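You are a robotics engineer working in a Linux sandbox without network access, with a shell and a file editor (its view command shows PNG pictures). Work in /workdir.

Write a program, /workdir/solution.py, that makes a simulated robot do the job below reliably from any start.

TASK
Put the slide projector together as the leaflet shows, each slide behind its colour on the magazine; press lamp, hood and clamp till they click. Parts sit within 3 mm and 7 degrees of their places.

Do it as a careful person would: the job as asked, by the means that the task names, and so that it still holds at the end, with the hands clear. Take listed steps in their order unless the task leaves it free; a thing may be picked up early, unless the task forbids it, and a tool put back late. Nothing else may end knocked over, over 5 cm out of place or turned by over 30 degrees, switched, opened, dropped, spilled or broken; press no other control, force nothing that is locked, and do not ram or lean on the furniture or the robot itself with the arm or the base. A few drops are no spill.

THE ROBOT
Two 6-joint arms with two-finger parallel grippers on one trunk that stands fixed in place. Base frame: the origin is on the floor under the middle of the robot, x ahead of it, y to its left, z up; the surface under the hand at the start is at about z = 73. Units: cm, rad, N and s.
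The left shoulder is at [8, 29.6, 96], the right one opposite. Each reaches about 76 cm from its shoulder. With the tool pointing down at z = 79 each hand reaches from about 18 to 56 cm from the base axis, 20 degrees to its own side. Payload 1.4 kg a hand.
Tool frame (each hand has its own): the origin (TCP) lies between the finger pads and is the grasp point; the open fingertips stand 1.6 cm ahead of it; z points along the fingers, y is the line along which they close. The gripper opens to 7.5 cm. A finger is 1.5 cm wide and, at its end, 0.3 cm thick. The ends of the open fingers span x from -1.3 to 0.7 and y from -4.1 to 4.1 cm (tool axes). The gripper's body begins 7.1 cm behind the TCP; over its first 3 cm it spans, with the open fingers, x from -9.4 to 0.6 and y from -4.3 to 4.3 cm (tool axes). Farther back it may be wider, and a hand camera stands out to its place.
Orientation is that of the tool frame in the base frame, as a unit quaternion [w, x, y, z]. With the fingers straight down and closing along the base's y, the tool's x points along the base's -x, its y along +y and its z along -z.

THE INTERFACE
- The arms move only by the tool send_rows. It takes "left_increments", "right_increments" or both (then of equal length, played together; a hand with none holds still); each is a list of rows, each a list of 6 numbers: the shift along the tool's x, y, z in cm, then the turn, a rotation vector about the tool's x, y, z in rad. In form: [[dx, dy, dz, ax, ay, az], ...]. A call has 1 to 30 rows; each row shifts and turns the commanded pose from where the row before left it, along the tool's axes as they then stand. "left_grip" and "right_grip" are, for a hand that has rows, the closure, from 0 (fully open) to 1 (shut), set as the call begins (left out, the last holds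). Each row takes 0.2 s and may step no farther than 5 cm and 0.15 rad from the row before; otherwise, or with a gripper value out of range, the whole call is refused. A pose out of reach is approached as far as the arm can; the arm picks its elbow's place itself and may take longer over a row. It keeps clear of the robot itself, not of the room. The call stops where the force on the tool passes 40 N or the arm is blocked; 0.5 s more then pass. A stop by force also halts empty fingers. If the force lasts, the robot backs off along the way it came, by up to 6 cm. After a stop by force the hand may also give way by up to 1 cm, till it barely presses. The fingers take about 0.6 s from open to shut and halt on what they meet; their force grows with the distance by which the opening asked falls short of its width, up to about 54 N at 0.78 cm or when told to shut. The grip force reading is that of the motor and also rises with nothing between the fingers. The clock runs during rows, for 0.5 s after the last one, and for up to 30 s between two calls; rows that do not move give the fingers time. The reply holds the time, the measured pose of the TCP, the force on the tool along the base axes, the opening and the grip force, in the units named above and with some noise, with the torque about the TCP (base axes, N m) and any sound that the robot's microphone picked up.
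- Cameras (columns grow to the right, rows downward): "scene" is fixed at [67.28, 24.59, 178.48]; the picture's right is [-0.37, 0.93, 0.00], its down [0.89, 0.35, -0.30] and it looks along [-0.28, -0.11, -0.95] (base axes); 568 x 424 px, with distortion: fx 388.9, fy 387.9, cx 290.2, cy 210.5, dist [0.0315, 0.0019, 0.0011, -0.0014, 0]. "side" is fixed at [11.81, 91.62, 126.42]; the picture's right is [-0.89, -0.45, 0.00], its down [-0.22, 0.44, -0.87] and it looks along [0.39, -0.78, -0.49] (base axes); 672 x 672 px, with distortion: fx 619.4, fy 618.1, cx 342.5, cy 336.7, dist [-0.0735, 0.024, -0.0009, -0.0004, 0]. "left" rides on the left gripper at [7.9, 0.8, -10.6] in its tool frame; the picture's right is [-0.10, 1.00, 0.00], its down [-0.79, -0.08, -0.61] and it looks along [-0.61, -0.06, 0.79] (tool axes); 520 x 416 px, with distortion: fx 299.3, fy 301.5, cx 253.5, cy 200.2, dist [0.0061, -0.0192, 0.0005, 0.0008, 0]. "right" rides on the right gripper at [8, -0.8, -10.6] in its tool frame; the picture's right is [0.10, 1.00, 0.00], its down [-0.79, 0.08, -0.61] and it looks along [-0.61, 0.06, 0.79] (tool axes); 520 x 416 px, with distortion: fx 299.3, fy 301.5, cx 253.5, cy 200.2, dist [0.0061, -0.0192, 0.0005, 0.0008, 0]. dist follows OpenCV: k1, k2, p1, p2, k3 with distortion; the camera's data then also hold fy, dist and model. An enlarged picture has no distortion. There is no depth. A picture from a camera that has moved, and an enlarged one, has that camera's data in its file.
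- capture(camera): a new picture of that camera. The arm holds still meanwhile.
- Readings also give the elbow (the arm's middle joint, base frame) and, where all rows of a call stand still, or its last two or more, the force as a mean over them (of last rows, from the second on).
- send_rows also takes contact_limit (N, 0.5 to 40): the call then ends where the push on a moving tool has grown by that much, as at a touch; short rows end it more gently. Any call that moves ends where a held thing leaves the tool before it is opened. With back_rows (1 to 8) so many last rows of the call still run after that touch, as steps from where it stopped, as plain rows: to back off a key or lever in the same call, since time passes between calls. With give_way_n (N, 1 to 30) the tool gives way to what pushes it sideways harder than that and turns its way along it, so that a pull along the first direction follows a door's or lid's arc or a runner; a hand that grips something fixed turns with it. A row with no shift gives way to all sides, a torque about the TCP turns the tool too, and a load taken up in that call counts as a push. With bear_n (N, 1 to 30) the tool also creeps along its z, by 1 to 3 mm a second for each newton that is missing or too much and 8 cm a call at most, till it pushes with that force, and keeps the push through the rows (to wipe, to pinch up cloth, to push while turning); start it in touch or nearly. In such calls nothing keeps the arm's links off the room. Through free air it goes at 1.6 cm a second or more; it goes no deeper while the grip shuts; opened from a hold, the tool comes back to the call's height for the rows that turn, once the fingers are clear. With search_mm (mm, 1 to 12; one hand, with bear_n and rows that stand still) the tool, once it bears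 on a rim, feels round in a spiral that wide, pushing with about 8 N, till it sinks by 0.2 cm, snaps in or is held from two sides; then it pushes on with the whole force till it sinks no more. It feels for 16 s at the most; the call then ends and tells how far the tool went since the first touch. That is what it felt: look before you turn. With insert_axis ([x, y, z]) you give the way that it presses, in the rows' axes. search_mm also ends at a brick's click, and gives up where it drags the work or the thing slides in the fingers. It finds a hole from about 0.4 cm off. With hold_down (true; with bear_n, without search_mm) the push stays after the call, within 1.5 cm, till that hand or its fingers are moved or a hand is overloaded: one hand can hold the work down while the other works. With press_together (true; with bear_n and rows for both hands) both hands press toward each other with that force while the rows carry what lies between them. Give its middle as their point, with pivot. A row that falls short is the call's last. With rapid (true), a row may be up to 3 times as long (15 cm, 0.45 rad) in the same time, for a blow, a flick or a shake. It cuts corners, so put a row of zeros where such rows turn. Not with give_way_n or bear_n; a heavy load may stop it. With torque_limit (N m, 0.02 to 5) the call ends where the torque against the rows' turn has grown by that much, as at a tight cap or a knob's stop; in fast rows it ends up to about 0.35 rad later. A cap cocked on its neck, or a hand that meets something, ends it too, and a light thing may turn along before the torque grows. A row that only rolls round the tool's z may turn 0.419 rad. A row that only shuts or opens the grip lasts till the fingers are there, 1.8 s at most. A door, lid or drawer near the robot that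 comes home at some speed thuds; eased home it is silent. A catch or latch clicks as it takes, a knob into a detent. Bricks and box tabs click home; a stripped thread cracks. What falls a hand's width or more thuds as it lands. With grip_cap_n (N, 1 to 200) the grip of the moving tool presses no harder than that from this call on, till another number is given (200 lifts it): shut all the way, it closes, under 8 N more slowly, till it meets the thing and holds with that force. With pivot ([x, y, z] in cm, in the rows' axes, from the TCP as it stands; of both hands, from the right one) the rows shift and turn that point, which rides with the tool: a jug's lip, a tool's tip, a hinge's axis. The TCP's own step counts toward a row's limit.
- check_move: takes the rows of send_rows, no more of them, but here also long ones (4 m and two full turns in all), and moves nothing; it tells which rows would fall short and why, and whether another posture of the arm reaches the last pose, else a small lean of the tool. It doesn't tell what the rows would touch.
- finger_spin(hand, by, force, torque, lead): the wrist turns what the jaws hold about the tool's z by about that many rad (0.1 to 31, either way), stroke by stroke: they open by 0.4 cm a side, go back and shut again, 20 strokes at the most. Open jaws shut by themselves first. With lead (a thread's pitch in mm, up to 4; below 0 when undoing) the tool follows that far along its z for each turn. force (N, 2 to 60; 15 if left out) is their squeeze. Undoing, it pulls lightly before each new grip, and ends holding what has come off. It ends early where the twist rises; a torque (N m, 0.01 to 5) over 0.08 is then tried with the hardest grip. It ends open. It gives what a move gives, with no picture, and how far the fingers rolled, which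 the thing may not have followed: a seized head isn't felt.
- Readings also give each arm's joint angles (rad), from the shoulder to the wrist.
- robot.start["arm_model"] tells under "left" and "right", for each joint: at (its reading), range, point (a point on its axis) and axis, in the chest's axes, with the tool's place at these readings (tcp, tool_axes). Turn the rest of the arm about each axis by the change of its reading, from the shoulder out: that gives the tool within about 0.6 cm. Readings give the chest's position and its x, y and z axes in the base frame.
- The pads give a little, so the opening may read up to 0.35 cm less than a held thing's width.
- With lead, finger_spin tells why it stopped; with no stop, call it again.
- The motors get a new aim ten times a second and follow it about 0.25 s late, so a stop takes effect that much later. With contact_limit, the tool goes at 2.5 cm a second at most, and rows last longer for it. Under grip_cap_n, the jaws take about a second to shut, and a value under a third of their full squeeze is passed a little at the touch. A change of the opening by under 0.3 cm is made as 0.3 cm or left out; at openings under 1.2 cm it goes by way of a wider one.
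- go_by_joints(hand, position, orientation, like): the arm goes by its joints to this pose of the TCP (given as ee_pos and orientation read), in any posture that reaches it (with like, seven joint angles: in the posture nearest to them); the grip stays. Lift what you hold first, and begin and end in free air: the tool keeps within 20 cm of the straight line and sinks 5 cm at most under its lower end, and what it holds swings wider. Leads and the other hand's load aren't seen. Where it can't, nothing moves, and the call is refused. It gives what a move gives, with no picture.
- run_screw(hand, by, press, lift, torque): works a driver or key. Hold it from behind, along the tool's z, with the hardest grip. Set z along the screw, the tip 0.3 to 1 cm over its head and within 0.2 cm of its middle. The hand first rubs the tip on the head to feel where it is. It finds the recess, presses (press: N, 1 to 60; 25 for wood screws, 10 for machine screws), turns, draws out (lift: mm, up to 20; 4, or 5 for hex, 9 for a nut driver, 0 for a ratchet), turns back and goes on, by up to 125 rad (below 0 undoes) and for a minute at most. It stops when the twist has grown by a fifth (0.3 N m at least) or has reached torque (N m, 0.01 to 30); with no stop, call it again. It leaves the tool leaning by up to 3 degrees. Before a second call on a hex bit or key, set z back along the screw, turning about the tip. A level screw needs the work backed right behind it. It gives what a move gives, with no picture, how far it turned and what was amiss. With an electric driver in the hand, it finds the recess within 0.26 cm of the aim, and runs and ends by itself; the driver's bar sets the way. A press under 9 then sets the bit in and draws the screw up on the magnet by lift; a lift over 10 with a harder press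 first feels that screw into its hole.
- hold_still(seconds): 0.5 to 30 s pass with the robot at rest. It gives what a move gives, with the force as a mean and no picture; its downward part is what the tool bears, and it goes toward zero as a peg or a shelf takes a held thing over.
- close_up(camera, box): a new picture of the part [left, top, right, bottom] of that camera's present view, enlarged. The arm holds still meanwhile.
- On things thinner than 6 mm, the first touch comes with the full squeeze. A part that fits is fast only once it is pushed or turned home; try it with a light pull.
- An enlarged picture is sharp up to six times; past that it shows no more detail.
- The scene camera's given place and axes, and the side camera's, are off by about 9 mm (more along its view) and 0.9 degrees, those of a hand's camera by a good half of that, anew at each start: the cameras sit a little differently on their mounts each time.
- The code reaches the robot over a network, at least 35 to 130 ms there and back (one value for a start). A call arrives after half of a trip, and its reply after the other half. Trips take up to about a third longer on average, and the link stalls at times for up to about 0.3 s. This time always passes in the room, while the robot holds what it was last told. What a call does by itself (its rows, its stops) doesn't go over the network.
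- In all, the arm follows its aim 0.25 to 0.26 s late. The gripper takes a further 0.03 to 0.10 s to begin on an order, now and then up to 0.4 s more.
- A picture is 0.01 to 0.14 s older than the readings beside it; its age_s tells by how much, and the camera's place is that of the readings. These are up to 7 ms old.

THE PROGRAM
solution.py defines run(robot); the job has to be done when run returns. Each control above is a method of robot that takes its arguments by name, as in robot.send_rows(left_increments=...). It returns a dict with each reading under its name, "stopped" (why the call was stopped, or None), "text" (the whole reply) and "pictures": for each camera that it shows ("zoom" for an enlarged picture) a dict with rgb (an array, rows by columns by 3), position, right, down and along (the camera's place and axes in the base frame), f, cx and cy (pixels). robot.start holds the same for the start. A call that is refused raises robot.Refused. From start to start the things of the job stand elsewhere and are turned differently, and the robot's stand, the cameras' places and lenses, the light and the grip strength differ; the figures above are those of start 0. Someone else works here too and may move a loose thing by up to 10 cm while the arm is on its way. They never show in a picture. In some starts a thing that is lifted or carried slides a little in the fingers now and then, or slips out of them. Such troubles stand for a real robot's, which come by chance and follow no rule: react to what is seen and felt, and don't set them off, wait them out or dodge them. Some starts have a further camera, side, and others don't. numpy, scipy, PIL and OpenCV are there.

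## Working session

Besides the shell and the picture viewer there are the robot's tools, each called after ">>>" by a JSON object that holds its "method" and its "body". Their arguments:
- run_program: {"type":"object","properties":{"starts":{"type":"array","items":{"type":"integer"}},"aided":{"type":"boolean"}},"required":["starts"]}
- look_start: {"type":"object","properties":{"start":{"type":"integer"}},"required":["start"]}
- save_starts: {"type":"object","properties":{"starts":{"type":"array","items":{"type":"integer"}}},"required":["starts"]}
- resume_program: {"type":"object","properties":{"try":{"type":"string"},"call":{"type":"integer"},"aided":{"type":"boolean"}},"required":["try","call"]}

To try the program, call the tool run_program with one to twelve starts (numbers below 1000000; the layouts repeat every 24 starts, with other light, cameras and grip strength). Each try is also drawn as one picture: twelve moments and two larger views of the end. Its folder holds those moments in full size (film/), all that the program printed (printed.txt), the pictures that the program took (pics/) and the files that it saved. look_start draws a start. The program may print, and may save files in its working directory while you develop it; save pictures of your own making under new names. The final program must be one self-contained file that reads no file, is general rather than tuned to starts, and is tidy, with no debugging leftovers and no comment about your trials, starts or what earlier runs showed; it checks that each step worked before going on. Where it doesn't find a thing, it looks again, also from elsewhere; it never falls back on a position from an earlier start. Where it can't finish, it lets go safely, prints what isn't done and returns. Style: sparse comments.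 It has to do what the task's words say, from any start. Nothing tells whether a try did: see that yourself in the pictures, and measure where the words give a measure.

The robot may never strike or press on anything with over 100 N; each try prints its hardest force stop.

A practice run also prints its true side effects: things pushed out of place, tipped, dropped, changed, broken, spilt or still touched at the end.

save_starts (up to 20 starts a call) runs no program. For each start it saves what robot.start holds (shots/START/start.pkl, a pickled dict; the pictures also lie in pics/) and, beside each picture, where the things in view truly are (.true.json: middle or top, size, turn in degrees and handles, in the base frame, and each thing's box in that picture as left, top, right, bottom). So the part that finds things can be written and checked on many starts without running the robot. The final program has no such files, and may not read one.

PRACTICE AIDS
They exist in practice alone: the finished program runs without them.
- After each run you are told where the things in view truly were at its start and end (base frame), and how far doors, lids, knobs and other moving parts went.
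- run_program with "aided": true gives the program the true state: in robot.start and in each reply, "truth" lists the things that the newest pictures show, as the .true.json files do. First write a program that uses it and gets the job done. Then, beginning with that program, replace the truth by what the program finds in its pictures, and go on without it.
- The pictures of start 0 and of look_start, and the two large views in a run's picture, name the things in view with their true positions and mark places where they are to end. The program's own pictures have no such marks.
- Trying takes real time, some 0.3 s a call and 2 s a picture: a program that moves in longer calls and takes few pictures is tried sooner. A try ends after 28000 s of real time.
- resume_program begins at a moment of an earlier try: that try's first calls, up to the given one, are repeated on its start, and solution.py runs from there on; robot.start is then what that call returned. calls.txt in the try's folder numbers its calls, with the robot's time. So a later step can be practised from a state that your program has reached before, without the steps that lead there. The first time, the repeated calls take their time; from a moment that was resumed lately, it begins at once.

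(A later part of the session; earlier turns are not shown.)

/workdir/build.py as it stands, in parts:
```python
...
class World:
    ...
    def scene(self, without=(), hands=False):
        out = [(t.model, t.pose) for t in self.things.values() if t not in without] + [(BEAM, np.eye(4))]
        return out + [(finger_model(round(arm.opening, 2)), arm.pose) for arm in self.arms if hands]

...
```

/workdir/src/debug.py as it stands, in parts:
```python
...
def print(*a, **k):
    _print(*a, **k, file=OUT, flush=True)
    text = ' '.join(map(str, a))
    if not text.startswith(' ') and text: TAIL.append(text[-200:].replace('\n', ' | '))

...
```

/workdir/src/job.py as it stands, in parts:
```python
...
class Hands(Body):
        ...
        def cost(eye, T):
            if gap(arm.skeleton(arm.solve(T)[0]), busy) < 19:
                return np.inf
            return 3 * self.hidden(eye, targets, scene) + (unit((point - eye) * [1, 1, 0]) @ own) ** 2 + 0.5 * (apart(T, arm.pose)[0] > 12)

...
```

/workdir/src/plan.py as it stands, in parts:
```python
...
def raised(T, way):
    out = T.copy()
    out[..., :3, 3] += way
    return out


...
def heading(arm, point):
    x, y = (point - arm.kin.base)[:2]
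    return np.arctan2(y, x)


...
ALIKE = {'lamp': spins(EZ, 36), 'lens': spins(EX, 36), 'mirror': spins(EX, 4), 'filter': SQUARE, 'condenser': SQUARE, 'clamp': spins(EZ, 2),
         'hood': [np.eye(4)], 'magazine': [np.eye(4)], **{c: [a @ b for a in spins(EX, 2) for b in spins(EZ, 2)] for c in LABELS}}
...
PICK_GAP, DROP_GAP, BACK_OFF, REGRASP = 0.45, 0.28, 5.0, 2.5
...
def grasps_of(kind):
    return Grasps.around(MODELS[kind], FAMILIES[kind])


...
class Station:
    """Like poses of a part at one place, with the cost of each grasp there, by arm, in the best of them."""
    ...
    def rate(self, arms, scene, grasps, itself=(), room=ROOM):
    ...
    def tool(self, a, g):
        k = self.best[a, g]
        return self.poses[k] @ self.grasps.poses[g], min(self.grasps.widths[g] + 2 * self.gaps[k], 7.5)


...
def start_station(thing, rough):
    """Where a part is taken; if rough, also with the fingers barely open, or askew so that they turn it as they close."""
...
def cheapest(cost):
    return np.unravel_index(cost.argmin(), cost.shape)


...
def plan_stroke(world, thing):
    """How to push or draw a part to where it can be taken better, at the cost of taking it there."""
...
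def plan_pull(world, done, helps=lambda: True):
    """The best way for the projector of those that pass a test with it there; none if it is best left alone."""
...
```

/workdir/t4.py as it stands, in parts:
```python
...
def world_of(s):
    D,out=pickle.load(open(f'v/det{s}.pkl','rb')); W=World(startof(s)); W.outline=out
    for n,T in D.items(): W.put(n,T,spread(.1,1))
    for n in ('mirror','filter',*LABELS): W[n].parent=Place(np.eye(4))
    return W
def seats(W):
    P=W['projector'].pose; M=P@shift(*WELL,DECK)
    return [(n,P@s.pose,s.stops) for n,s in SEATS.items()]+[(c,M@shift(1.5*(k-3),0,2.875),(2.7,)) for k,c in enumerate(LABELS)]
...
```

```bash
cd /workdir && cat src/world.py; cat t4.py; cat resume.py; cat b1.py; cat brief.sh tr.sh
```

```text
class Filter:
    """One Kalman filter for the errors of the arms and cameras and for the poses of all that stands free."""

    def __init__(self):
        self.cov, self.blocks = np.zeros((0, 0)), {}

    def reset(self, owner, cov):
        if owner not in self.blocks:
            self.blocks[owner] = slice(len(self.cov), len(self.cov) + len(cov))
            self.cov = np.pad(self.cov, (0, len(cov)))
        k = self.blocks[owner]
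        self.cov[k], self.cov[:, k] = 0, 0
        self.cov[k, k] = cov

    def loosen(self, owner, cov, keep=1.0):
        k = self.blocks[owner]
        self.cov[k] *= np.reshape(keep, (-1, 1))
        self.cov[:, k] *= keep
        self.cov[k, k] += cov

    def rows(self, terms):
        H = np.zeros((6, len(self.cov)))
        for owner, J in terms:
            H[:, self.blocks[owner]] += J
        return H

    def doubt(self, terms):
        H = self.rows(terms)
        return H @ self.cov @ H.T

    def tie(self, owner, terms, cov):
        """Lets an owner's error be the given sum of other errors, plus some of its own."""
        self.reset(owner, cov)
        H, k = self.rows(terms), self.blocks[owner]
        across = H @ self.cov
        self.cov[k] += across
        self.cov[:, k] += across.T
        self.cov[k, k] += across @ H.T

    def update(self, terms, info, vector, noise):
        H = self.rows(terms)
        gain = self.cov @ H.T @ np.linalg.inv(np.eye(6) + info @ (H @ self.cov @ H.T + noise))
        self.cov -= gain @ info @ H @ self.cov
        self.cov = (self.cov + self.cov.T) / 2
        step = gain @ vector
        for owner, k in self.blocks.items():
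            owner.nudge(step[k])


def both(T):
    return np.kron(np.eye(2), T[:3, :3])


class Place:
    """An estimated pose, free or riding on a parent."""

    def __init__(self, local, parent=None):
        self.local, self.parent = local, parent

    @property
    def pose(self):
        return self.parent.pose @ self.local if self.parent else self.local

    def nudge(self, delta):
        self.local = moved(self.local, delta)

    def terms(self, point):
        """How each estimated error moves a point that rides on this place."""
        own = carry(self.pose[:3, 3], point)
        return [(self, own @ both(self.parent.pose)), *self.parent.terms(point)] if self.parent else [(self, own)]


class Thing(Place):
    def __init__(self, name, pose):
        super().__init__(pose)
        self.name, self.kind = name, name.rstrip(' 12')
        self.model, self.seen = MODELS[self.kind], 0

    @property
    def centre(self):
        return apply(self.pose, self.model.centre)


def pose_of(picture):
    return frame(Rot.from_matrix(np.stack([picture[k] for k in ('right', 'down', 'along')], 1)).as_matrix(), picture['position'])


class Arm:
    """Where a hand truly is, from its readings and the estimated errors of its joints and its mounting."""

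    DOUBT = np.concatenate([np.full(6, 0.04), np.full(3, 0.5), np.full(3, 0.014), np.full(6, 0.005), np.full(6, 0.003)]) ** 2
    MASSES = np.array([0, 0.7, 0.7, 0.4, 0.4, 0.7]) * 0.098

    def __init__(self, side, start):
        self.side, self.kin = side, Kinematics(start['arm_model'][side], np.array(start['chest position']))
        self.error = np.zeros(len(self.DOUBT))
        self.set(self.take(start))
        picture = start['pictures'][side]
        self.lens = {k: picture[k] for k in ('f', 'cx', 'cy')} | {'size': np.array(picture['rgb'].shape[1::-1])}
        self.mount = inv(self.read) @ pose_of(picture)
        self.camera = Place(self.mount, self)
        self.aim, self.rests, self.width = self.read, 3, 0.0

    def take(self, reply):
        w, x, y, z = reply[self.side + '_orientation']
        self.opening, self.squeeze = reply[self.side + '_opening'], reply[self.side + '_grasp_force']
        self.force = np.array(reply[self.side + '_wrist_force'])
        return frame(Rot.from_quat([x, y, z, w]).as_matrix(), reply[self.side + '_ee_pos'])

    def set(self, read):
        self.read, self.q = read, self.kin.solve(read)[0]
        self.nudge(0)

    def axes(self, q):
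        """The joints' axes, points on them, and the torque of the arm's weight on each."""
        links = [np.eye(4), *self.kin.chain(q)]
        axes = np.array([T[:3, :3] @ a for T, a in zip(links, self.kin.axis)])
        points = np.array([apply(T, p) for T, p in zip(links, self.kin.point)])
        weights = np.array([apply(T, p) for T, p in zip(links[1:], self.kin.point[[1, 2, 3, 4, 5, 5]])])
        torque = [np.cross(weights[j:] - points[j], -EZ).T @ self.MASSES[j:] @ axes[j] for j in range(6)]
        return axes, points, np.array(torque)

    def skeleton(self, q):
        joints, T = self.axes(q)[1], self.kin.forward(q)
        hand = apply(T, [(0, 0, 0), (0, 0, 4), (7, 0, -11), (-6, 0, -8), (-4.4, 0, -15)])
        return np.vstack([np.linspace(joints[2], joints[3], 4), joints[4], hand])

    def hides(self, eye, thing):
        return thing.parent is self or np.linalg.norm(np.cross(self.skeleton(self.q) - eye, unit(thing.centre - eye)), axis=1).min() < 7

    def offsets(self, q):
        return self.error[:6] + self.error[12:18] * self.axes(q)[2] + self.error[18:]

    def nudge(self, delta):
        self.error = self.error + delta
        self.stand = moved(shift(self.kin.base), self.error[6:12]) @ shift(-self.kin.base)
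        self.pose = self.stand @ self.kin.forward(self.q + self.offsets(self.q)) @ inv(self.kin.forward(self.q)) @ self.read

    def terms(self, point):
        axes, points, torque = self.axes(self.q + self.error[:6])
        J = np.vstack([np.cross(axes, point - points).T, axes.T])
        return [(self, np.hstack([J, carry(self.kin.base, point), J * torque, J]))]

    def solve(self, T):
        """Joint readings for true poses, the reach left over and the distance from the joint stops."""
        q, spare, _ = self.kin.solve(inv(self.stand) @ T)
        q = q - self.error[:6]
        return q, spare, np.minimum(q - self.kin.range[:, 0], self.kin.range[:, 1] - q).min(-1)

    def true(self, q):
        return self.stand @ self.kin.forward(q + self.error[:6])

    def reading(self, T):
        q = self.solve(T)[0]
        return self.kin.forward(q + self.error[:6] - self.offsets(q))


FLAT = spread([0, 0, 0.03], [0.1, 0.1, 0])
BLUR = spread(0.02, 0.1)


def in_range(P):
    return 15 < P[0] < 105 and abs(P[1]) < 80


class World:
    """What is known about the arms, the cameras and the things on the table."""

    def __init__(self, start):
        self.filter, self.things, self.last_seen = Filter(), {}, {}
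        self.arms = [Arm(side, start) for side in ('left', 'right')]
        for arm in self.arms:
            self.filter.reset(arm, np.diag(arm.DOUBT))
            self.filter.reset(arm.camera, spread(0.45, 0.4))
        self.overhead = Place(pose_of(start['pictures']['scene']))
        A = both(self.overhead.pose)
        self.filter.reset(self.overhead, A @ spread([0.4, 0.4, 1.3], 0.6) @ A.T)
        self.outline, self.looks, self.missed, self.refuted = np.zeros((0, 3)), 0, [], []

    def __getitem__(self, name):
        return self.things[name]

    def scene(self, without=(), hands=False):
        out = [(t.model, t.pose) for t in self.things.values() if t not in without] + [(BEAM, np.eye(4))]
        return out + [(finger_model(round(arm.opening, 2)), arm.pose) for arm in self.arms if hands]

    def riders(self, place):
        return [r for t in self.things.values() if t.parent is place for r in (t, *self.riders(t))]

    def follow(self, arm, read):
        """Takes a new reading; the play in the joints is drawn anew as they turn."""
        before = arm.q
        arm.set(read)
        keep = np.ones(len(arm.DOUBT))
        keep[18:] = np.exp(-(np.abs(arm.q - before) + 0.3 * np.abs(arm.q - before).max()) / 0.3)
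        self.filter.loosen(arm, np.diag(arm.DOUBT * (1 - keep ** 2)), keep)
        arm.nudge(arm.error * (keep - 1))

    def level(self, P):
        """The height of what lies under points: the table, a tray or the projector's deck."""
        height = np.zeros(np.shape(P)[:-1])
        for name, half, top in (('optics tray', (10.7, 15), BOARD), ('slide tray', (10.7, 15), BOARD), ('projector', (13.5, 8.8), DECK)):
            if name in self.things:
                height = np.maximum(height, top * (np.abs(apply(inv(self[name].pose), P)[..., :2]) < half).all(-1))
        return TOP + height

    def seen_from(self, camera, place):
        point = place.pose[:3, 3]
        return place.terms(point) + [(owner, -J) for owner, J in camera.terms(point)]

    def absorb(self, view, camera, place, result, noise=BLUR):
        """Takes a fit into the filter; it must have been made with the camera's present pose."""
        seen, cov = inv(camera.pose) @ result.pose, self.filter.cov
        for _ in range(1 + 2 * (np.abs(difference(result.pose, place.pose)).max() > 0.5)):
            self.filter.cov = cov.copy()
            vector = result.info @ difference(camera.pose @ seen, place.pose) + result.pull
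            self.filter.update(self.seen_from(camera, place), result.info, vector, noise)
        view.pose = camera.pose

    def measure(self, view, camera, thing, extra=0, start=None):
        """Fits a thing near where it is believed to be."""
        cov, riders = 2.5 * self.filter.doubt(self.seen_from(camera, thing)) + spread(0.08, 0.4) + extra, self.riders(thing)
        return fit(view, thing.model, thing.pose, cov, self.scene([thing, *riders], True), [(t.model, inv(thing.pose) @ t.pose) for t in riders], start)

    def upset(self, thing):
        """How a thing may have moved unseen: slid in the fingers, been pushed along the table, or knocked."""
        if isinstance(thing.parent, Arm):
            point, cov = np.array([0, 0, 0.7]), spread([0.5, 0.03, 0.5], [1.5, 10, 1.5])
        else:
            point = apply(thing.local, thing.model.centre)
            cov = spread([3.5, 3.5, 0.01], [0.05, 0.05, 10]) if thing.model.radius > 10 else spread([0.8, 0.8, 0.4], 12)
        lever = carry(point, thing.local[:3, 3])
        return lever @ cov @ lever.T

    def confirm(self, view, camera, thing, suspect=False):
        """Measures a thing, also farther off where it fits badly or is suspect, and learns from a good fit."""
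        result = self.measure(view, camera, thing)
        if result.count > 40 and not result.good:
            result = max(result, self.measure(view, camera, thing, start=result.pose), key=lambda f: f.merit)
        among_likes = thing.kind in PLATES and isinstance(thing.parent, Thing)
        if (suspect and not among_likes) or (result.count > 150 and not result.good and thing.parent is None):
            wide, A = self.upset(thing), both(thing.parent.pose) if thing.parent else np.eye(6)
            other = self.measure(view, camera, thing, A @ wide @ A.T)
            least = result.support + (0.1 if result.good else 0.05 if result.fair else -0.02)
            if isinstance(thing.parent, Thing):
                least = max(result.support + 0.12, 0.55) if other.count > 100 else 1
            if other.good and other.support > least:
                self.filter.loosen(thing, wide)
                result = other
        if result.good or (result.fair and suspect):
            ray = 0.015 * (thing.centre - view.eye) / thing.model.radius
            self.absorb(view, camera, thing, result, BLUR + np.pad(np.outer(ray, ray), (0, 3)) + spread(0, 1.5 / thing.model.radius))
            thing.seen = self.looks
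        elif result.count > 150 and result.support < 0.22 and thing.model.radius > 5:
            self.missed.append(thing)
        return result

    def observe(self, view, camera, focus=None):
        """Learns from all that a view shows, the large things first; returns the fit of the thing in focus."""
        self.looks, self.missed = self.looks + 1, []
        loose = [t for t in self.things.values() if t is not focus and t.name != 'leaflet' and (t.parent is None or t.model.radius > 5)]
        near = [t for t in loose if view.depth(t.centre) > 3 and view.holds(view.project(t.centre), -t.model.radius * view.f / view.depth(t.centre))]
        counts = {t: len(Edges(view, t.model, t.pose, self.scene([t], True), 8).index) for t in near}
        for thing in sorted(near, key=lambda t: -counts[t] * t.model.radius ** 0.5):
            if counts[thing] >= 20:
                self.confirm(view, camera, thing)
        return self.confirm(view, camera, focus, True) if focus else None

    def put(self, name, pose, cov, parent=None):
        thing = self.things.setdefault(name, Thing(name, pose))
        thing.parent, thing.local = parent, inv(parent.pose) @ pose if parent else pose
        A = both(inv(parent.pose)) if parent else np.eye(6)
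        self.filter.reset(thing, A @ cov @ A.T)
        return thing

    def forget(self, thing):
        self.last_seen[thing.name] = self.things.pop(thing.name).centre

    def hand_over(self, thing, parent, cov):
        """Lets a thing ride on another parent, or on none, from where it now is."""
        pose = thing.pose
        terms = thing.terms(pose[:3, 3]) + [(o, -J) for o, J in (parent.terms(pose[:3, 3]) if parent else [])]
        A = both(inv(parent.pose)) if parent else np.eye(6)
        own = sum(J for o, J in terms if o is thing)
        cov = cov + self.filter.doubt([(thing, own)])
        self.filter.tie(thing, [(o, A @ J) for o, J in terms if o is not thing], A @ cov @ A.T)
        thing.parent, thing.local = parent, inv(parent.pose) @ pose if parent else pose

    def adopt(self, view, camera, name, result):
        """Starts a thing anew from a fit; large things lie flat on the table."""
        T, model = result.pose, MODELS[name.rstrip(' 12')]
        if model.radius > 10:
            flat = frame(rot(EZ, np.arctan2(T[1, 0], T[0, 0])), T[:3, 3] + (T[:3, 3] - view.eye) * (TOP - T[2, 3]) / (T[2, 3] - view.eye[2]))
            thing = self.put(name, flat, FLAT + spread([5, 5, 0], [0, 0, 10]))
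        else:
            lever = carry(apply(T, model.centre), T[:3, 3])
            thing = self.put(name, T, lever @ spread([3, 3, 0.35], [5, 5, 15]) @ lever.T)
        self.absorb(view, camera, thing, result, BLUR if model.radius > 10 and name != 'leaflet' else 9 * BLUR + spread(0.3, 1) * (name == 'leaflet'))
        return thing

    def oddness(self, name, T):
        """How much speaks against a pose: another thing is there, it was not there before, or it is on the dark projector."""
        model = MODELS[name.rstrip(' 12')]
        centre, core = apply(T, model.centre), apply(T, 0.3 * model.centre + 0.7 * model.skin(0.8))
        others = [t for t in self.things.values() if t.name != name and model.radius < 10]
        shared = max([(t.model.distance(apply(inv(t.pose), core + 0.6 * EZ * (t.model.radius > 10))) < 0.12).mean() for t in others], default=0)
        refuted = sum(n == name and np.linalg.norm(P - centre) < 1.5 for n, P in self.refuted)
        return (shared > 0.35) + 0.15 * (refuted + (name != 'projector' and self.on_deck(centre)))

    def on_deck(self, P):
        return self.level(P) > TOP + BOARD

    def discover(self, survey, camera, name, least=0.3):
        """Looks for a thing all over a view, and starts it anew where it is found."""
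        kind, thing = name.rstrip(' 12'), self.things.get(name)
        scene = self.scene([thing, *self.riders(thing)] if thing else [], True)
        if MODELS[kind].radius > 10:
            found = survey.find(kind, scene, allowed=in_range, count=2)
        else:
            over_deck = lambda P: self.on_deck(P + (survey.view.eye - P) * (DECK + 1) / (survey.view.eye[2] - TOP))
            found = survey.find(kind, scene, self.level, lambda P: in_range(P) and not over_deck(P), 4)
            found += survey.find(kind, scene, lambda P: TOP + DECK, over_deck, 2)
        merit, result = max(((f.merit - self.oddness(name, f.pose), f) for f in found), key=lambda pair: pair[0])
        if merit > least:
            thing = self.adopt(survey.view, camera, name, result)
            survey.take(thing.model, thing.pose)
        return merit > least

    def find_trays(self, survey):
        """Finds the two trays and what stands in their holders."""
        view = survey.view
        first = survey.find('board', self.scene(), allowed=in_range)[0].pose
        second = survey.find('board', self.scene(), allowed=lambda P: in_range(P) and np.linalg.norm(P - first[:3, 3]) > 25)[0].pose
        ways = [[T, T @ turn(EZ, np.pi)] for T in (first, second)]
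        holder = lambda T, x: T @ shift(x, HOLDER_Y, BOARD + 2.5)
        colours = lambda T: np.array([[survey.agreement(MODELS[c], holder(T, x)) for c in LABELS] for x, _ in SLIDE_HOLDERS])
        k, slides = max(((k, T) for k in (0, 1) for T in ways[k]), key=lambda way: colours(way[1]).max(1).sum())
        optics = max(ways[1 - k], key=lambda T: sum(survey.check(name, holder(T, x), spread(0.2, 2), self.scene()).merit
                                                    for name, x in (('mirror', -7.5), ('filter', 7.5))))
        for name, T in (('slide tray', inv(view.pose) @ slides), ('optics tray', inv(view.pose) @ optics)):
            result = survey.check(name, view.pose @ T, spread([0.3, 0.3, 0.7], 1), self.scene())
            if result.merit > 0.3:
                self.adopt(view, self.overhead, name, result)
        held, around = [], self.scene()
        if 'optics tray' in self.things:
            held += [(name, holder(self['optics tray'].pose, x), 'optics tray', 0.15) for name, x in (('mirror', -7.5), ('filter', 7.5))]
        if 'slide tray' in self.things:
            T = self['slide tray'].pose
            held += [(LABELS[c], holder(T, SLIDE_HOLDERS[h][0]), 'slide tray', 0.15) for h, c in zip(*linear_sum_assignment(-colours(T)))]
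            held.append(('lens', T @ shift(LENS_REST[0] + LENS_OFFSET, LENS_REST[1], 3.31), 'slide tray', 0.5))
        for name, T, tray, least in held:
            if survey.check(name, T, spread(0.08, 1), around + [(MODELS[n], P) for n, P, _, _ in held if n != name]).merit > least:
                survey.take(self.put(name, T, spread([0.06, 0.06, 0.03], [1.5, 1.5, 1]), self[tray]).model, T)

    def take_stock(self, survey, fitted=()):
        """Checks what is known against a view from overhead, and looks for all that is missing or has moved."""
        view, merits = survey.view, {}
        self.looks += 1
        for thing in sorted(self.things.values(), key=lambda t: -t.model.radius):
            if thing.model.radius > 10:
                merits[thing.name] = float(thing.name == 'leaflet' or self.confirm(view, self.overhead, thing, True).good)
            elif thing.name not in fitted and not any(arm.hides(view.eye, thing) for arm in self.arms):
                merits[thing.name] = survey.check(thing.kind, thing.pose, spread(0.15, 2), self.scene([thing], True)).merit + 0.2 * bool(thing.parent)
            if 'tray' not in thing.name and merits.get(thing.name, 1) > 0.35:
                survey.take(thing.model, thing.pose, 0 if thing.name == 'projector' else -1)
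        if not merits.get('projector'):
            self.discover(survey, self.overhead, 'projector')
        if not any('tray' in name for name in self.things):
            self.find_trays(survey)
        for name in ('leaflet', 'hood', 'magazine', 'lens', 'clamp', 'lamp', 'condenser 1', 'condenser 2', 'mirror', 'filter', *LABELS):
            if name not in self.things or merits.get(name, 1) <= 0.35:
                self.discover(survey, self.overhead, name, 0.45 if name in self.things else 0.3)
        if not len(self.outline):
            self.outline = view.on_level(survey.outline, TOP)
from lib import *
import time
def world_of(s):
    D,out=pickle.load(open(f'v/det{s}.pkl','rb')); W=World(startof(s)); W.outline=out
    for n,T in D.items(): W.put(n,T,spread(.1,1))
    for n in ('mirror','filter',*LABELS): W[n].parent=Place(np.eye(4))
    return W
def seats(W):
    P=W['projector'].pose; M=P@shift(*WELL,DECK)
    return [(n,P@s.pose,s.stops) for n,s in SEATS.items()]+[(c,M@shift(1.5*(k-3),0,2.875),(2.7,)) for k,c in enumerate(LABELS)]
def runplan(W,only=None):
    line=''; tot=0
    for n,G,stops in seats(W):
        t=W[n]; goal=Station(t.kind,[G@S for S in ALIKE[t.kind]],DROP_GAP,stops=stops)
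        if n in LABELS[1:-1] or (only and n not in only): t.local=G; continue
        m=plan_pick(W,t,goal,0)
        if not np.isfinite(m.cost):
            new=lambda: Station(t.kind,[dict((a,b) for a,b,_ in seats(W))[n]@S for S in ALIKE[t.kind]],DROP_GAP,stops=stops)
            step=plan_pull(W,[],lambda: np.isfinite(plan_pick(W,t,new(),0).cost))
            if step is not None: W['projector'].local=raised(W['projector'].local,step); goal=new(); m=plan_pick(W,t,goal,0); line+=f' pull{step[:2]}'
        for _ in range(3):
            if isinstance(m,Stroke): line+=f' drag{m.force:.0f}N{np.linalg.norm(m.way[-1]):.0f}cm/{np.degrees(np.arccos(-m.first.tool(m.a,0)[0][2,2])):.0f}/{m.cost:.1f}'; t.local=m.second.pose; m=plan_pick(W,t,goal,0)
        tot+=min(m.cost,20)
        if isinstance(m,Stroke): line+=' STILL'
        elif np.isfinite(m.cost):
            k=m.first.best[m.a,m.g]
            if m.cost>3 or line[-20:].count('drag') or m.second is not goal: line+=f" {n[:4]}{'' if m.second is goal else '*'}{'~' if m.first.skews[k] else '!' if m.first.extra[k] else ''}{m.cost:.1f}"
        else: line+=f" {n[:4].upper()}:"+('s' if not np.isfinite(m.first.cost.min()) else '')+('g' if not np.isfinite(goal.cost.min()) else '')
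        t.local=G
    return line,tot
if __name__=='__main__':
  for s in map(int,sys.argv[1:]):
        t0=time.time(); W=world_of(s); P=W['projector']
        X=float(os.environ.get('X',99)); edge=W.outline[:,0].min()
        d=0*max(X-P.local[0,3], edge+1-apply(P.pose,P.model.points)[:,0].min())
        P.local=shift(min(d,0),0,0)@P.local
        step=plan_pull(W,[]); txt=''
        if step is not None:
            h=plan_haul(W,step,0); txt=f"pull {step[:2]} {'LR'[h.a]} w={h.first.grasps.widths[h.g]} c={h.cost:.1f} tilt={np.degrees(np.arccos(-h.first.tool(h.a,h.g)[0][2,2])):.0f} |"
            if np.isfinite(h.cost): P.local=raised(P.local,step)
        line,tot=runplan(W); print(s,f'x={P.local[0,3]:.0f}',txt,line,f'{time.time()-t0:.0f}s',flush=True)
# python resume.py RUN n [bodyfile]: builds a dev solution that goes on from call n of RUN with the beliefs of that moment; the body defines go(self)
import sys, os, pickle, base64, zlib, subprocess, numpy as np
def dump(job):
    W = job.world; key = {W.overhead: 'overhead', **{a: a.side for a in W.arms}, **{a.camera: a.side + ' cam' for a in W.arms}, **{t: t.name for t in W.things.values()}}
    return dict(cov=W.filter.cov, blocks={key[o]: k for o, k in W.filter.blocks.items() if o in key}, overhead=W.overhead.local, outline=W.outline, looks=W.looks,
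                arms=[dict(error=a.error, aim=a.aim, rests=a.rests, width=a.width, read=a.read, opening=a.opening, cam=a.camera.local) for a in W.arms],
                things=[(t.name, t.local, key.get(t.parent), t.seen) for t in W.things.values()], done=job.done, clicked=job.clicked, pulls=job.pulls)
LOAD = '''
def load_state(job, S):
    W = job.world; W.filter.cov, W.overhead.local, W.outline, W.looks = S['cov'], S['overhead'], S['outline'], S['looks']
    for a, d in zip(W.arms, S['arms']):
        a.error, a.aim, a.rests, a.width, a.opening, a.camera.local = d['error'], d['aim'], d['rests'], d['width'], d['opening'], d['cam']; a.set(d['read'])
    W.things = {n: Thing(n, T) for n, T, _, _ in S['things']}
    key = {'overhead': W.overhead, **{a.side: a for a in W.arms}, **{a.side + ' cam': a.camera for a in W.arms}, **W.things}
    for n, _, p, s in S['things']: W[n].parent, W[n].seen = key.get(p), s
    W.filter.blocks = {key[n]: k for n, k in S['blocks'].items()}
    job.done, job.clicked, job.pulls = S['done'], S['clicked'], S['pulls']
    return job
'''
def state(run, n):
    f = f'/workdir/runs/{run}/state{n}.pkl'
    if not os.path.exists(f):
        from replay import replay
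        from dev import loadlog
        ns, job = replay(f'/workdir/runs/{run}', n); S = dump(job); S['start'] = loadlog(f'/workdir/runs/{run}')[0][2]
        for c, p in S['start']['pictures'].items(): p['rgb'] = np.zeros(job.robot.start['pictures'][c]['rgb'].shape, np.uint8)
        pickle.dump(S, open(f, 'wb'))
    return pickle.load(open(f, 'rb'))
def job_at(run, n, ns):
    S = state(run, n); exec(LOAD, ns)
    return ns['load_state'](ns['Job'](type('R', (), {'start': S['start']})), S)
if __name__ == '__main__':
    run, n = sys.argv[1], int(sys.argv[2]); S = state(run, n)
    body = open(sys.argv[3]).read() if len(sys.argv) > 3 else 'def go(self):\n    self.fit_part(next(n for n in SEATS if n not in self.done))\n'
    open('x.py', 'w').write(f'''
import base64, zlib
S = pickle.loads(zlib.decompress(base64.b64decode({base64.b64encode(zlib.compress(pickle.dumps(S)))!r})))
{LOAD}
{body}
_init = Job.__init__
def init(self, robot):
    robot.start = S['start']; robot.last = {{'clock': 0}}; _init(self, robot); load_state(self, S)
Job.__init__, Job.assemble = init, go
''')
    subprocess.run(['./build.sh', 'dev', 'x.py'])
def go(self):
    self.done = list(UNDER_HOOD)
    for n in ('hood', 'lens'):
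        self.persist(lambda: self.advance(n), 'failed', 7); self.done.append(n)
Job.finish = lambda self: None
#!/bin/bash
# brief.sh RUN [from-regex]
awk "/${2:-.}/{f=1} f" runs/$1/trace.txt | grep -v '^    ' | grep -v '^  \(approach\|close_on\|set_in\|post_w\|open_and\|\*\|press\|in_seat False \[ *[0-9][0-9]\|stock\)' | awk '{k=$1 $2 $3; if (k!=p) print; p=k}' | cut -c1-170
#!/bin/bash
# tr.sh RUN 'from-regex' lines [width] : detailed trace from a line on
awk "/$2/{f=1} f" runs/$1/trace.txt | head -$3 | cut -c1-${4:-200}
```

```bash
cd /workdir && cat src/debug.py | head -120; ./brief.sh 023_start71 'hood' | head -40
```

```text
# ---- development only ----
import pickle, time, traceback
np.set_printoptions(precision=2, suppress=True, linewidth=200)

_print, OUT, TAIL = print, open('trace.txt', 'w'), []
def print(*a, **k):
    _print(*a, **k, file=OUT, flush=True)
    text = ' '.join(map(str, a))
    if not text.startswith(' ') and text: TAIL.append(text[-200:].replace('\n', ' | '))

class Logged:
    def __init__(self, robot):
        self.robot, self.start, self.Refused, self.n, self.last = robot, robot.start, robot.Refused, 0, robot.start
        self.add('start', {}, robot.start)
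    def add(self, name, args, r):
        d = {k: v for k, v in r.items() if k != 'pictures'}
        d['pictures'] = {c: {k: v for k, v in p.items() if k != 'rgb'} for c, p in r.get('pictures', {}).items()}
        if not REPLAY:
            with open('log.pkl', 'ab') as f:
                pickle.dump((name, args, d), f)
    def __getattr__(self, name):
        def call(**k):
            self.n += 1
            r = getattr(self.robot, name)(**k)
            self.add(name, k, r); self.last = r if 'clock' in r else self.last
            if name == 'send_rows':
                h = 'left' if 'left_increments' in k else 'right'
                extra = [l[:230] for l in r['text'].split('\n') if not l.startswith(('left_', 'right_', 'clock', 'chest', 'left joints allow', 'right joints allow'))]
                print(f"    #{self.n} t={r['clock']} {h[0]} n={len(k[h + '_increments'])} {r[h + '_ee_pos']} F{r[h + '_wrist_force']} op={r[h + '_opening']}/{r[h + '_grasp_force']}", r['stopped'] or '', *extra)
            return r
        return call

def traced(cls, name, show, after=None):
    plain = getattr(cls, name)
    def wrapper(self, *a, **k):
        text = show(self, *a, **k)
        if text: print(text)
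        out = plain(self, *a, **k)
        if after: print(after(self, out, *a, **k))
        return out
    setattr(cls, name, wrapper)

_confirm = World.confirm
def confirm(self, view, camera, thing, suspect=False):
    before, rel = thing.local, inv(camera.pose) @ thing.pose
    r = _confirm(self, view, camera, thing, suspect)
    d = difference(inv(camera.pose) @ thing.pose, rel)
    print(f"{'  *' if suspect else '   '}{thing.name[:9]}{'' if r.good else '?' if r.fair else '!!'} {r.support:.2f}/{r.count}/c{r.cost:.0f} d={np.linalg.norm(d[:3]):.2f},{np.degrees(np.linalg.norm(d[3:])):.1f}", end='\n' if suspect else ';')
    return r
World.confirm = confirm
def note_view(self, view):
    if not REPLAY:
        with open('views.pkl', 'ab') as f:
            pickle.dump((LOG.n, view.pose, {n: t.pose for n, t in self.things.items()}, [(a.pose, a.opening) for a in self.arms]), f)
_observe = World.observe
def observe(self, view, camera, focus=None):
    print(f'    @{LOG.n} {camera.parent.side[0] if camera.parent else "top"}', end='')
    r = _observe(self, view, camera, focus)
    if not focus: print()
    note_view(self, view)
    return r
World.observe = observe
_stock = World.take_stock
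def take_stock(self, survey, fitted=()):
    before = {n: t.centre for n, t in self.things.items()}
    print(f'  stock @{LOG.n}')
    _stock(self, survey, fitted)
    note_view(self, survey.view)
    if not REPLAY: cv2.imwrite(f'stock{LOG.n}.jpg', survey.view.rgb[:, :, ::-1]); pickle.dump((survey.view.f, survey.view.c), open(f'stock{LOG.n}.pkl', 'wb'))
    news = [f'{n}{t.centre.round(1)}' for n, t in self.things.items() if before and (n not in before or np.linalg.norm(before[n] - t.centre) > 1)]
    print(('' if before else ' ') + 'found', *news, 'missing', [n for n in (*SEATS, *LABELS, 'projector', 'slide tray', 'optics tray', 'leaflet') if n not in self.things])
World.take_stock = take_stock
def shown(plan):
    def wrapper(world, thing, *a):
        t = time.process_time(); m = plan(world, thing, *a)
        tilt = lambda st: np.degrees(np.arccos(-st.tool(m.a, m.g)[0][2, 2])) if hasattr(st, 'best') and np.isfinite(m.cost) else 0
        if isinstance(m, Stroke): print(f'  plan stroke {"LR"[m.a]} {m.way[-1]} F={m.force} tilt {tilt(m.first):.0f} cost={m.cost:.2f} {time.process_time() - t:.1f}s'); return m
        k = m.first.best[m.a, m.g] if hasattr(m.first, 'best') else 0
        print(f"  {plan.__name__} {'LR'[m.a]} g={m.g} w={m.first.grasps.widths[m.g]:.2f} cost={m.cost:.2f} skew={np.degrees(m.first.skews[k]):.0f} tilts {tilt(m.first):.0f}>{tilt(m.second):.0f}", '' if not a or m.second is a[0] else f'via {m.second.poses[0][:3, 3]} up {m.second.poses[0][2, :3]}', f'{time.process_time() - t:.1f}s')
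        return m
    return wrapper
plan_pick, plan_place, plan_haul = map(shown, (plan_pick, plan_place, plan_haul))
for _n in ('approach', 'close_on', 'open_and_leave', 'post_witness', 'set_in', 'search', 'finish'):
    traced(Job, _n, lambda self, *a, _n=_n, **k: f'  {_n} (call {LOG.n})')
traced(Job, 'shove', lambda self, t, m: f'shove {t.name} F={m.force} {t.centre.round(1)} to {m.second.centre.round(1)} by {np.degrees(difference(m.second.pose, t.pose)[5]):.0f}')
traced(Job, 'press', lambda self, *a: '  press', lambda self, out, t, c: f'  clicked {out}' if out else f'no click {t.name}')
traced(Job, 'in_seat', lambda self, *a: '', lambda self, out, t, p: f'  in_seat {out} {self.misfit(t)} {(inv(self.world[self.seats[t.name].holder].pose) @ t.pose)[:3, 3]}')
traced(Job, 'read_labels', lambda self: '  labels', lambda self, out: f'  labels {list(self.seats)[9:]}')
traced(Job, 'fit_part', lambda self, name: f' == {name} (call {LOG.n}, t={LOG.last["clock"]})')
_feel = Body.feel
def feel(self, arm, T):
    _feel(self, arm, T)
    if self.load(arm): print('    feel left', (arm.pose - T)[:3, 3])
Body.feel = feel
_bear = Body.bear
def bear(self, arm, T, force, *a):
    _bear(self, arm, T, force, *a)
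    print('    bear', (arm.pose - T)[:3, 3], np.degrees(difference(arm.pose, T)[3:]).round(1))
Body.bear = bear

_run, REPLAY = run, False
def run(robot):
    global LOG
    LOG = Logged(robot)
    try:
        _run(LOG)
    except Exception:
        print(traceback.format_exc())
    print(f'cpu {time.process_time():.0f} calls {LOG.n}')
    OUT.close()
    _print(*TAIL[:-3][:8], *TAIL[-3:], sep='\n')
 == lamp (call 25, t=46.5)
  plan_haul L g=74 w=0.80 cost=0.31 skew=0 tilts 23>23 via [48.63 15.95 73.  ] up [0. 0. 1.] 0.1s
  plan_pick L g=113 w=2.20 cost=0.29 skew=0 tilts 29>30  0.4s
  plan_place L g=0 w=2.11 cost=0.22 skew=0 tilts 0>30  0.1s
  in_seat True [0.02 0.11 0.22] [-8.07  4.02  3.11]
  clicked True
  in_seat True [0.04 0.08 0.6 ] [-8.05  4.05  3.08]
 == mirror (call 89, t=203.5)
  plan_pick L g=1186 w=5.00 cost=1.20 skew=0 tilts 38>37  0.1s
  plan_place L g=0 w=4.93 cost=0.20 skew=0 tilts 0>38  0.1s
  in_seat True [0.06 0.   1.13] [-11.03   4.05   6.3 ]
 == condenser 1 (call 117, t=261.4)
  plan_pick L g=475 w=5.00 cost=0.26 skew=0 tilts 23>22  0.1s
  plan_place L g=0 w=4.94 cost=0.06 skew=0 tilts 0>22  0.1s
  in_seat True [ 0.03 -0.04  1.35] [-5.03  4.02  6.26]
 == condenser 2 (call 145, t=322.7)
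  plan_pick L g=477 w=5.00 cost=0.26 skew=0 tilts 16>15  0.1s
  plan_place L g=0 w=4.94 cost=0.10 skew=0 tilts 0>15  0.1s
  in_seat True [ 0.02 -0.01  1.36] [-0.6   4.02  6.29]
 == filter (call 172, t=380.9)
  plan_pick L g=220 w=0.40 cost=0.21 skew=0 tilts 15>15  0.2s
  plan_place L g=0 w=0.34 cost=0.08 skew=0 tilts 0>15  0.2s
  in_seat True [ 0.04 -0.02  0.1 ] [-2.81  4.04  6.28]
 == hood (call 197, t=428.7)
  plan_pick L g=231 w=2.90 cost=5.40 skew=36 tilts 60>60  0.1s
  plan_place L g=0 w=2.96 cost=0.89 skew=0 tilts 0>61  0.0s
the projector is not where it was
found missing []
  plan_place L g=0 w=2.96 cost=0.88 skew=0 tilts 0>61  0.0s
the projector is not where it was
found missing []
  plan_place L g=0 w=2.96 cost=0.88 skew=0 tilts 0>61  0.0s
the projector is not where it was
found missing []
  plan_place L g=0 w=2.96 cost=0.88 skew=0 tilts 0>61  0.0s
the projector is not where it was
found missing []
  plan_place L g=0 w=2.96 cost=0.88 skew=0 tilts 0>61  0.0s
the projector is not where it was
found missing []
```

```bash
cd /workdir && cat src/models.py | sed -n 1,131p | cut -c1-220
```

```text
COLOURS = {
    'unknown': (100, 100, 100), 'glass': (100, 100, 100), 'table': (62, 78, 66), 'wood': (134, 110, 75),
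    'deck': (93, 97, 97), 'dark': (47, 47, 45), 'finger': (56, 55, 52), 'china': (178, 174, 157),
    'cream': (151, 146, 125), 'beige': (129, 116, 87), 'steel': (134, 133, 123), 'brass': (133, 105, 44),
    'bulb': (141, 138, 124), 'scarlet': (133, 63, 54), 'filter': (70, 109, 74), 'paper': (194, 188, 168),
    'red': (143, 64, 53), 'orange': (174, 105, 57), 'yellow': (175, 149, 61), 'green': (70, 105, 68),
    'blue': (59, 78, 115), 'purple': (89, 64, 105), 'white': (172, 168, 154)}
PAINTS = {name: k for k, name in enumerate(COLOURS)}
LABELS = ('red', 'orange', 'yellow', 'green', 'blue', 'purple', 'white')
PLATES = ('mirror', 'filter', 'condenser', *LABELS)
SIGNS = (-1, 1)
DECK, AXIS_Y, AXIS_Z, BOARD = 3.0, 4.0, 6.3, 0.8
SLOTS = {'mirror': (-11.0, 0.38), 'rear': (-5.0, 0.48), 'filter': (-2.8, 0.28), 'front': (-0.6, 0.48)}
SOCKET_X, HOOD_X, GATE_X, CRADLE_X, WELL = -8.1, -5.7, 2.6, 8.4, (1.0, -4.8)
OPTICS_HOLDERS = ((-7.5, 0.38), (-2.5, 0.48), (2.5, 0.48), (7.5, 0.28))
SLIDE_HOLDERS = tuple((3.0 * k, 0.23) for k in range(-3, 4))
SLIDE_SLOTS = 1.5 * np.arange(-3, 4)
HOLDER_Y, RING, LENS_REST, LENS_OFFSET = -10.5, (5.0, -0.5), (-4.55, 9.52), 0.58


def slot(x, y, half, foot, top, paint, cut):
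    out = []
    for s in SIGNS:
        inner = y + s * 2.58
        out.append(bevelled(x - half - 0.26, x + half + 0.26, inner, inner + s * 0.26, foot, top, 0.2, (0, 0, cut, 0), paint))
        out += [bevelled(x + t * half, x + t * (half + 0.26), y + s * 2.15, inner, foot, top, 0.2, (cut, 0, 0, 0), paint) for t in SIGNS]
    return out


def cradle(x, y, foot, bed, top, paint):
    out = [box(x + t * 1.28, x + t * 2.11, y - 1.96, y + 1.96, foot, bed, paint) for t in SIGNS]
    return out + [bevelled(x + t * 1.28, x + t * 2.11, y + s * 1.96, y + s * 2.71, foot, top, 0.22, (0.19, 0.19, 0.17, 0), paint)
                  for s in SIGNS for t in SIGNS]


def fence(x, y, a, b, top, paint):
    out = [bevelled(x + s * a, x + s * (a + 0.4), y - b - 0.4, y + b + 0.4, DECK, top, 0.24, (0.22, 0, 0, 0), paint) for s in SIGNS]
    return out + [bevelled(x - a, x + a, y + s * b, y + s * (b + 0.4), DECK, top, 0.24, (0, 0, 0.22, 0), paint) for s in SIGNS]


def disc(radius, level, paint, axis=2, centre=(0, 0), height=0.01):
    return lathe([(level, radius), (level + height, radius)], paint, axis, centre)


def projector_model():
    y = AXIS_Y
    out = [rounded(-13.5, 13.5, -8.8, 8.8, 0, DECK, 1.2, 0.25, 'deck', steps=6)]
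    for x, half in SLOTS.values():
        out += [box(x - half, x + half, y - 2.58, y + 2.58, DECK, 3.8, 'dark'), *slot(x, y, half, DECK, 5.8, 'dark', 0.11)]
    out += [disc(1.41, DECK, 'china', 2, (SOCKET_X, y), 1.4), disc(0.95, 4.4, 'glass', 2, (SOCKET_X, y))]
    for y0, y1, z0, z1 in ((-3.2, 3.2, DECK, 4.5), (-3.2, 3.2, 8.1, 9.6), (-3.2, -1.8, 4.5, 8.1), (1.8, 3.2, 4.5, 8.1)):
        out.append(rounded(GATE_X - 0.4, GATE_X + 0.4, y + y0, y + y1, z0, z1, 0.12, 0.12, 'dark'))
    out += cradle(CRADLE_X, y, DECK, 4.4, 6.5, 'deck')
    out += [box(CRADLE_X - 1.28, CRADLE_X + 1.28, y + s * 1.96, y + s * 2.71, DECK, 5.3, 'deck') for s in SIGNS]
    out += fence(HOOD_X, y, 6.67, 3.77, 3.6, 'deck') + fence(*WELL, 5.72, 2.9, 3.7, 'dark')
    return Model(out + [disc(0.22, DECK, 'steel', 2, (s * 12.4, v), 0.05) for s in SIGNS for v in (-7.7, -1.43)])


def magazine_model():
    a, b, inner_a, inner_b, floor = 5.66, 2.835, 5.34, 2.535, 0.375
    out = [box(-inner_a, inner_a, -inner_b, inner_b, 0, floor, 'beige')]
    for s in SIGNS:
        out.append(box(s * inner_a, s * a, -b, b, 0, 2.6, 'beige'))
        out.append(bevelled(-inner_a, inner_a, s * inner_b, s * b, 0, 2.6, 0.15, (0, 0, 0.13, 0), 'beige'))
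        for k in range(8):
            x0, x1 = max(1.5 * (k - 4) + 0.2, -inner_a), min(1.5 * (k - 3) - 0.2, inner_a)
            out.append(bevelled(x0, x1, s * 1.93, s * inner_b, floor, 2.57, 0.22, (0.22 * (k > 0), 0.22 * (k < 7), 0, 0), 'beige'))
    out.append(rounded(a - 0.2, a + 1.53, -0.98, 0.98, 1.36, 2.34, 0.15, 0.15, 'dark'))
    return Model(out + [box(x - 0.6, x + 0.6, -b - 0.01, -b, 0.89, 2.3, 'unknown') for x in SLIDE_SLOTS])


def lens_model():
    return Model([disc(2.145, -3.85, 'dark', 0, height=1.1), disc(1.91, -2.75, 'steel', 0, height=4.41),
                  disc(2.17, 1.7, 'dark', 0, height=2.15), disc(2.21, 2.46, 'scarlet', 0, height=0.31)])


def hood_model():
    vents = [box(x - 0.114, x + 0.114, s * 3.69, s * 3.7, 2.32, 5.33, 'dark') for s in SIGNS for x in -5.12 + 0.702 * np.arange(9)]
    return Model([box(-6.6, 6.6, -3.69, 3.69, 0, 6.8, 'cream'), rounded(-4.72, 2.86, -1.45, 1.45, 6.8, 8.56, 0.17, 0.17, 'dark', foot=False),
                  disc(1.89, 6.6, 'glass', 0, (0, 3.3)), *vents])


def lamp_model():
    return Model([lathe([(0, 0.63), (0.15, 0.8), (1.69, 0.8)], 'brass'),
                  lathe([(1.69, 0.82), (2.08, 1.1), (5.02, 1.1)], 'bulb', edges='outline'),
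                  lathe([(5.02, 1.09), (5.34, 1.09), (5.66, 0.92), (6.0, 0.66)], 'dark', edges='outline'), disc(1.092, 5.02, 'dark')])


def clamp_model():
    legs = [bevelled(-1.23, 1.23, s * 1.99, s * 2.69, 3.13, 0, 0.3, (0.18, 0.18, 0.2, 0), 'scarlet') for s in SIGNS]
    return Model([rounded(-1.23, 1.23, -2.69, 2.69, 3.13, 3.77, 0.04, 0.12, 'scarlet', foot=False), *legs])


def plate_model(half, paint, *windows):
    return Model([box(-half, half, -2.5, 2.5, -2.5, 2.5, paint), *windows])


def tray_model(holders):
    out = [prism(rectangle(-10.74, 10.74, -15, 15, 1.0, 6), 0, BOARD, 'wood')]
    for x, half in holders:
        out += slot(x, HOLDER_Y, half, BOARD, 2.15, 'wood', 0.01)
    if holders is OPTICS_HOLDERS:
        return Model(out + [disc(1.45, BOARD, 'wood', 2, RING, 1.3), disc(0.95, 2.1, 'glass', 2, RING)])
    return Model(out + (cradle(*LENS_REST, BOARD, 1.4, 3.3, 'wood') if holders else []))


FINGER = ((1.41, -0.51, -0.03, 0.26), (-1.09, -2.94, 0.1, 0.69), (-2.82, -4.33, 0.19, 1.36), (-4.32, -6.23, 0.27, 2.2), (-6.3, -9.4, 0.37, 2.4))


@lru_cache(64)
def finger_model(opening):
    out = [box(-9.4, 0.75, -max(opening / 2 + 2.4, 4.3), max(opening / 2 + 2.4, 4.3), -10, -6.2, 'finger', 'none'),
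           lathe([(-30, 4.2), (-10, 3.6)], 'finger', 2, (-4.4, 0), 'none'), box(-1, 10.2, -2, 2, -14, -11, 'finger', 'none')]
    for s in SIGNS:
        rings = [[(x, s * (opening / 2 + y), z) for x, y in ((0.69, inner), (back, inner), (back, outer), (0.69, outer))] for z, back, inner, outer in FINGER]
        out += [Solid(rings[k:k + 2], 'finger', 'outline' if k < 3 else 'none') for k in range(4)]
    return Model(out)


BULGE = lathe([(-0.75, 0.3), (-0.64, 1.2), (-0.4, 1.9), (0.4, 1.9), (0.64, 1.2), (0.75, 0.3)], 'glass', 0)
BEAM = Model([box(8, 18.4, -50, 50, 77, 88.5, 'unknown', 'none')])
MODELS = {
    'projector': projector_model(), 'magazine': magazine_model(), 'lens': lens_model(), 'hood': hood_model(),
    'lamp': lamp_model(), 'clamp': clamp_model(), 'condenser': plate_model(0.39, 'dark', BULGE),
    'mirror': plate_model(0.3, 'steel', disc(2.06, -0.31, 'dark', 0), disc(2.06, 0.3, 'glass', 0)),
    'filter': plate_model(0.2, 'filter', disc(2.06, -0.21, 'glass', 0, height=0.42)),
    'board': tray_model(()), 'optics tray': tray_model(OPTICS_HOLDERS), 'slide tray': tray_model(SLIDE_HOLDERS),
    'leaflet': Model([prism(np.array([[0, 0], [15.3, 0], [15.2, 26.7]]), -21.1, 21.1, 'paper', 1)]),
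    **{c: plate_model(0.15, c, box(-0.16, 0.16, -1.75, 1.75, -1.16, 1.16, 'glass')) for c in LABELS}}
```

```bash
cd /workdir && export OMP_NUM_THREADS=1 OPENBLAS_NUM_THREADS=1 && cat > t26.py <<'E'
from t4 import *
np.set_printoptions(precision=1,suppress=True,linewidth=200)
name=sys.argv[1]
for s in map(int,sys.argv[2:]):
    W=world_of(s); P=W['projector']
    step=plan_pull(W,[])
    if step is not None: P.local=raised(P.local,step)
    for n,G,stops in seats(W):
        if n==name: break
        W[n].local=G
    t=W[name]; goal=Station(t.kind,[G@S for S in ALIKE[t.kind]],DROP_GAP,stops=stops)
    yaw=lambda T: np.degrees(np.arctan2(T[1,0],T[0,0]))
    print(s,'at',t.centre,'yaw %.0f'%yaw(t.pose),'goal',G[:3,3],'%.0f'%yaw(G),'reach',[(round(np.linalg.norm((t.centre-a.kin.base)[:2])),round(np.degrees(heading(a,t.centre)))) for a in W.arms])
    sc=W.scene([t]); g=grasps_of(t.kind)
    for rough in (0,1):
        st=start_station(t,rough).rate(W.arms,sc,g,[(t.model,t.pose)]); a,k=cheapest(st.cost); print('  start',rough,round(st.cost.min(),1),a,np.degrees(st.skews[st.best[a,k]]))
    t0=time.time(); m=plan_stroke(W,t)
    if m: print('  stroke',m.a,m.force,m.way[-1],'cost %.1f'%m.cost,'to',m.second.centre,'%.0f'%yaw(m.second.pose),'tilt %.0f'%np.degrees(np.arccos(-m.first.tool(m.a,0)[0][2,2])),'%.0fs'%(time.time()-t0))
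E
python t26.py hood 1 5 16 & python t26.py hood 18 21 23; wait
```

```text
1 at [59.4 36.3 78. ] yaw -87 goal [45.  13.2 75.8] -97 reach [(54, 7), (85, 51)]
  start 0 inf 0 0.0
  start 1 2.3 0 -24.000000000000004
  stroke 0 0.0 [ -0.9 -11.2   0. ] cost 1.2 to [56.6 27.4 78. ] -105 tilt 35 2s
5 at [76.2 38.5 77.7] yaw -128 goal [52.2  9.  76. ] -89 reach [(71, 7), (98, 44)]
  start 0 inf 0 0.0
  start 1 3.2 0 -24.000000000000004
  stroke 0 0.0 [ 6.3 -9.   0. ] cost 4.2 to [77.2 32.3 77.7] -170 tilt 70 1s
16 at [65.4 31.5 78. ] yaw -98 goal [50.1  5.2 76. ] -92 reach [(59, 1), (86, 46)]
  start 0 inf 0 0.0
  start 1 3.7 0 -24.000000000000004
  stroke 0 4.0 [-10.   0.   0.] cost 2.8 to [57.  31.9 78. ] -113 tilt 30 1s
18 at [70.7 46.2 77.4] yaw 103 goal [47.6 19.5 75.8] -92 reach [(67, 14), (100, 50)]
  start 0 inf 0 0.0
  start 1 5.3 0 -36.0
  stroke 0 0.0 [ 1.  -5.2  0. ] cost 8.0 to [70.6 42.4 77.4] 96 tilt 55 1s
21 at [62.  28.5 78.4] yaw -103 goal [48.9  6.3 76.1] -97 reach [(56, -2), (81, 46)]
  start 0 inf 0 0.0
  start 1 2.2 0 -12.000000000000002
  stroke 0 0.0 [ -3.8 -10.6   0. ] cost 1.2 to [56.8 20.7 78.4] -120 tilt 45 2s
23 at [66.5 38.1 77.9] yaw 93 goal [55.2 12.1 76. ] -172 reach [(61, 8), (91, 48)]
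  start 0 inf 0 0.0
  start 1 3.6 0 -24.000000000000004
  stroke 0 0.0 [10.7 -2.7  0. ] cost 3.6 to [71.3 34.1 77.9] 50 tilt 70 1s
```

```bash
cd /workdir && ls shots/18/pics shots/5/pics | head -20; cat mont.py | head -30; python mont.py a 3 -s1.0 shots/{1,5,16,18,21,23}/pics/000_scene.png; ls -la v/a.png
```

```text
shots/18/pics:
000_left.json
000_left.png
000_left.true.json
000_right.json
000_right.png
000_right.true.json
000_scene.json
000_scene.png
000_scene.true.json
000_side.json
000_side.png
000_side.true.json

shots/5/pics:
000_left.json
000_left.png
000_left.true.json
000_right.json
000_right.png
import sys,cv2,numpy as np
# usage: mont.py out cols [flip] files...
out=sys.argv[1]; cols=int(sys.argv[2]); fs=sys.argv[3:]
flip=False; scale=1.0
while fs[0].startswith('-'):
    if fs[0]=='-f': flip=True
    else: scale=float(fs[0][2:])
    fs=fs[1:]
ims=[cv2.imread(f) for f in fs]
if flip: ims=[i[::-1,::-1].copy() for i in ims]
if scale!=1: ims=[cv2.resize(i,None,fx=scale,fy=scale,interpolation=cv2.INTER_AREA if scale<1 else cv2.INTER_CUBIC) for i in ims]
for i,f in zip(ims,fs): cv2.putText(i,f.split('/')[-1][:-4],(3,12),0,.4,(0,255,255),1)
H=max(i.shape[0] for i in ims);W=max(i.shape[1] for i in ims)
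rows=-(-len(ims)//cols)
M=np.zeros((H*rows,W*cols,3),np.uint8)
for k,i in enumerate(ims): M[k//cols*H:k//cols*H+i.shape[0],k%cols*W:k%cols*W+i.shape[1]]=i
cv2.imwrite(out,M)
-rw-r--r-- 1 agent agent 1188431 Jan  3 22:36 v/a.pngTraceback (most recent call last):
  File "/workdir/mont.py", line 17, in <module>
    cv2.imwrite(out,M)
    ~~~~~~~~~~~^^^^^^^
cv2.error: OpenCV(4.12.0) /io/opencv/modules/imgcodecs/src/loadsave.cpp:1051: error: (-2:Unspecified error) could not find a writer for the specified extension in function 'imwrite_'
```

```bash
cd /workdir && python - <<'E'
import cv2,numpy as np
ims=[cv2.resize(cv2.imread(f'shots/{s}/pics/000_scene.png')[130:424,60:520],None,fx=1.35,fy=1.35,interpolation=cv2.INTER_CUBIC) for s in (1,5,16,18,21,23)]
cv2.imwrite('v/a.png',np.vstack([np.hstack(ims[:3]),np.hstack(ims[3:])]))
E
```

```text
(no output)
```

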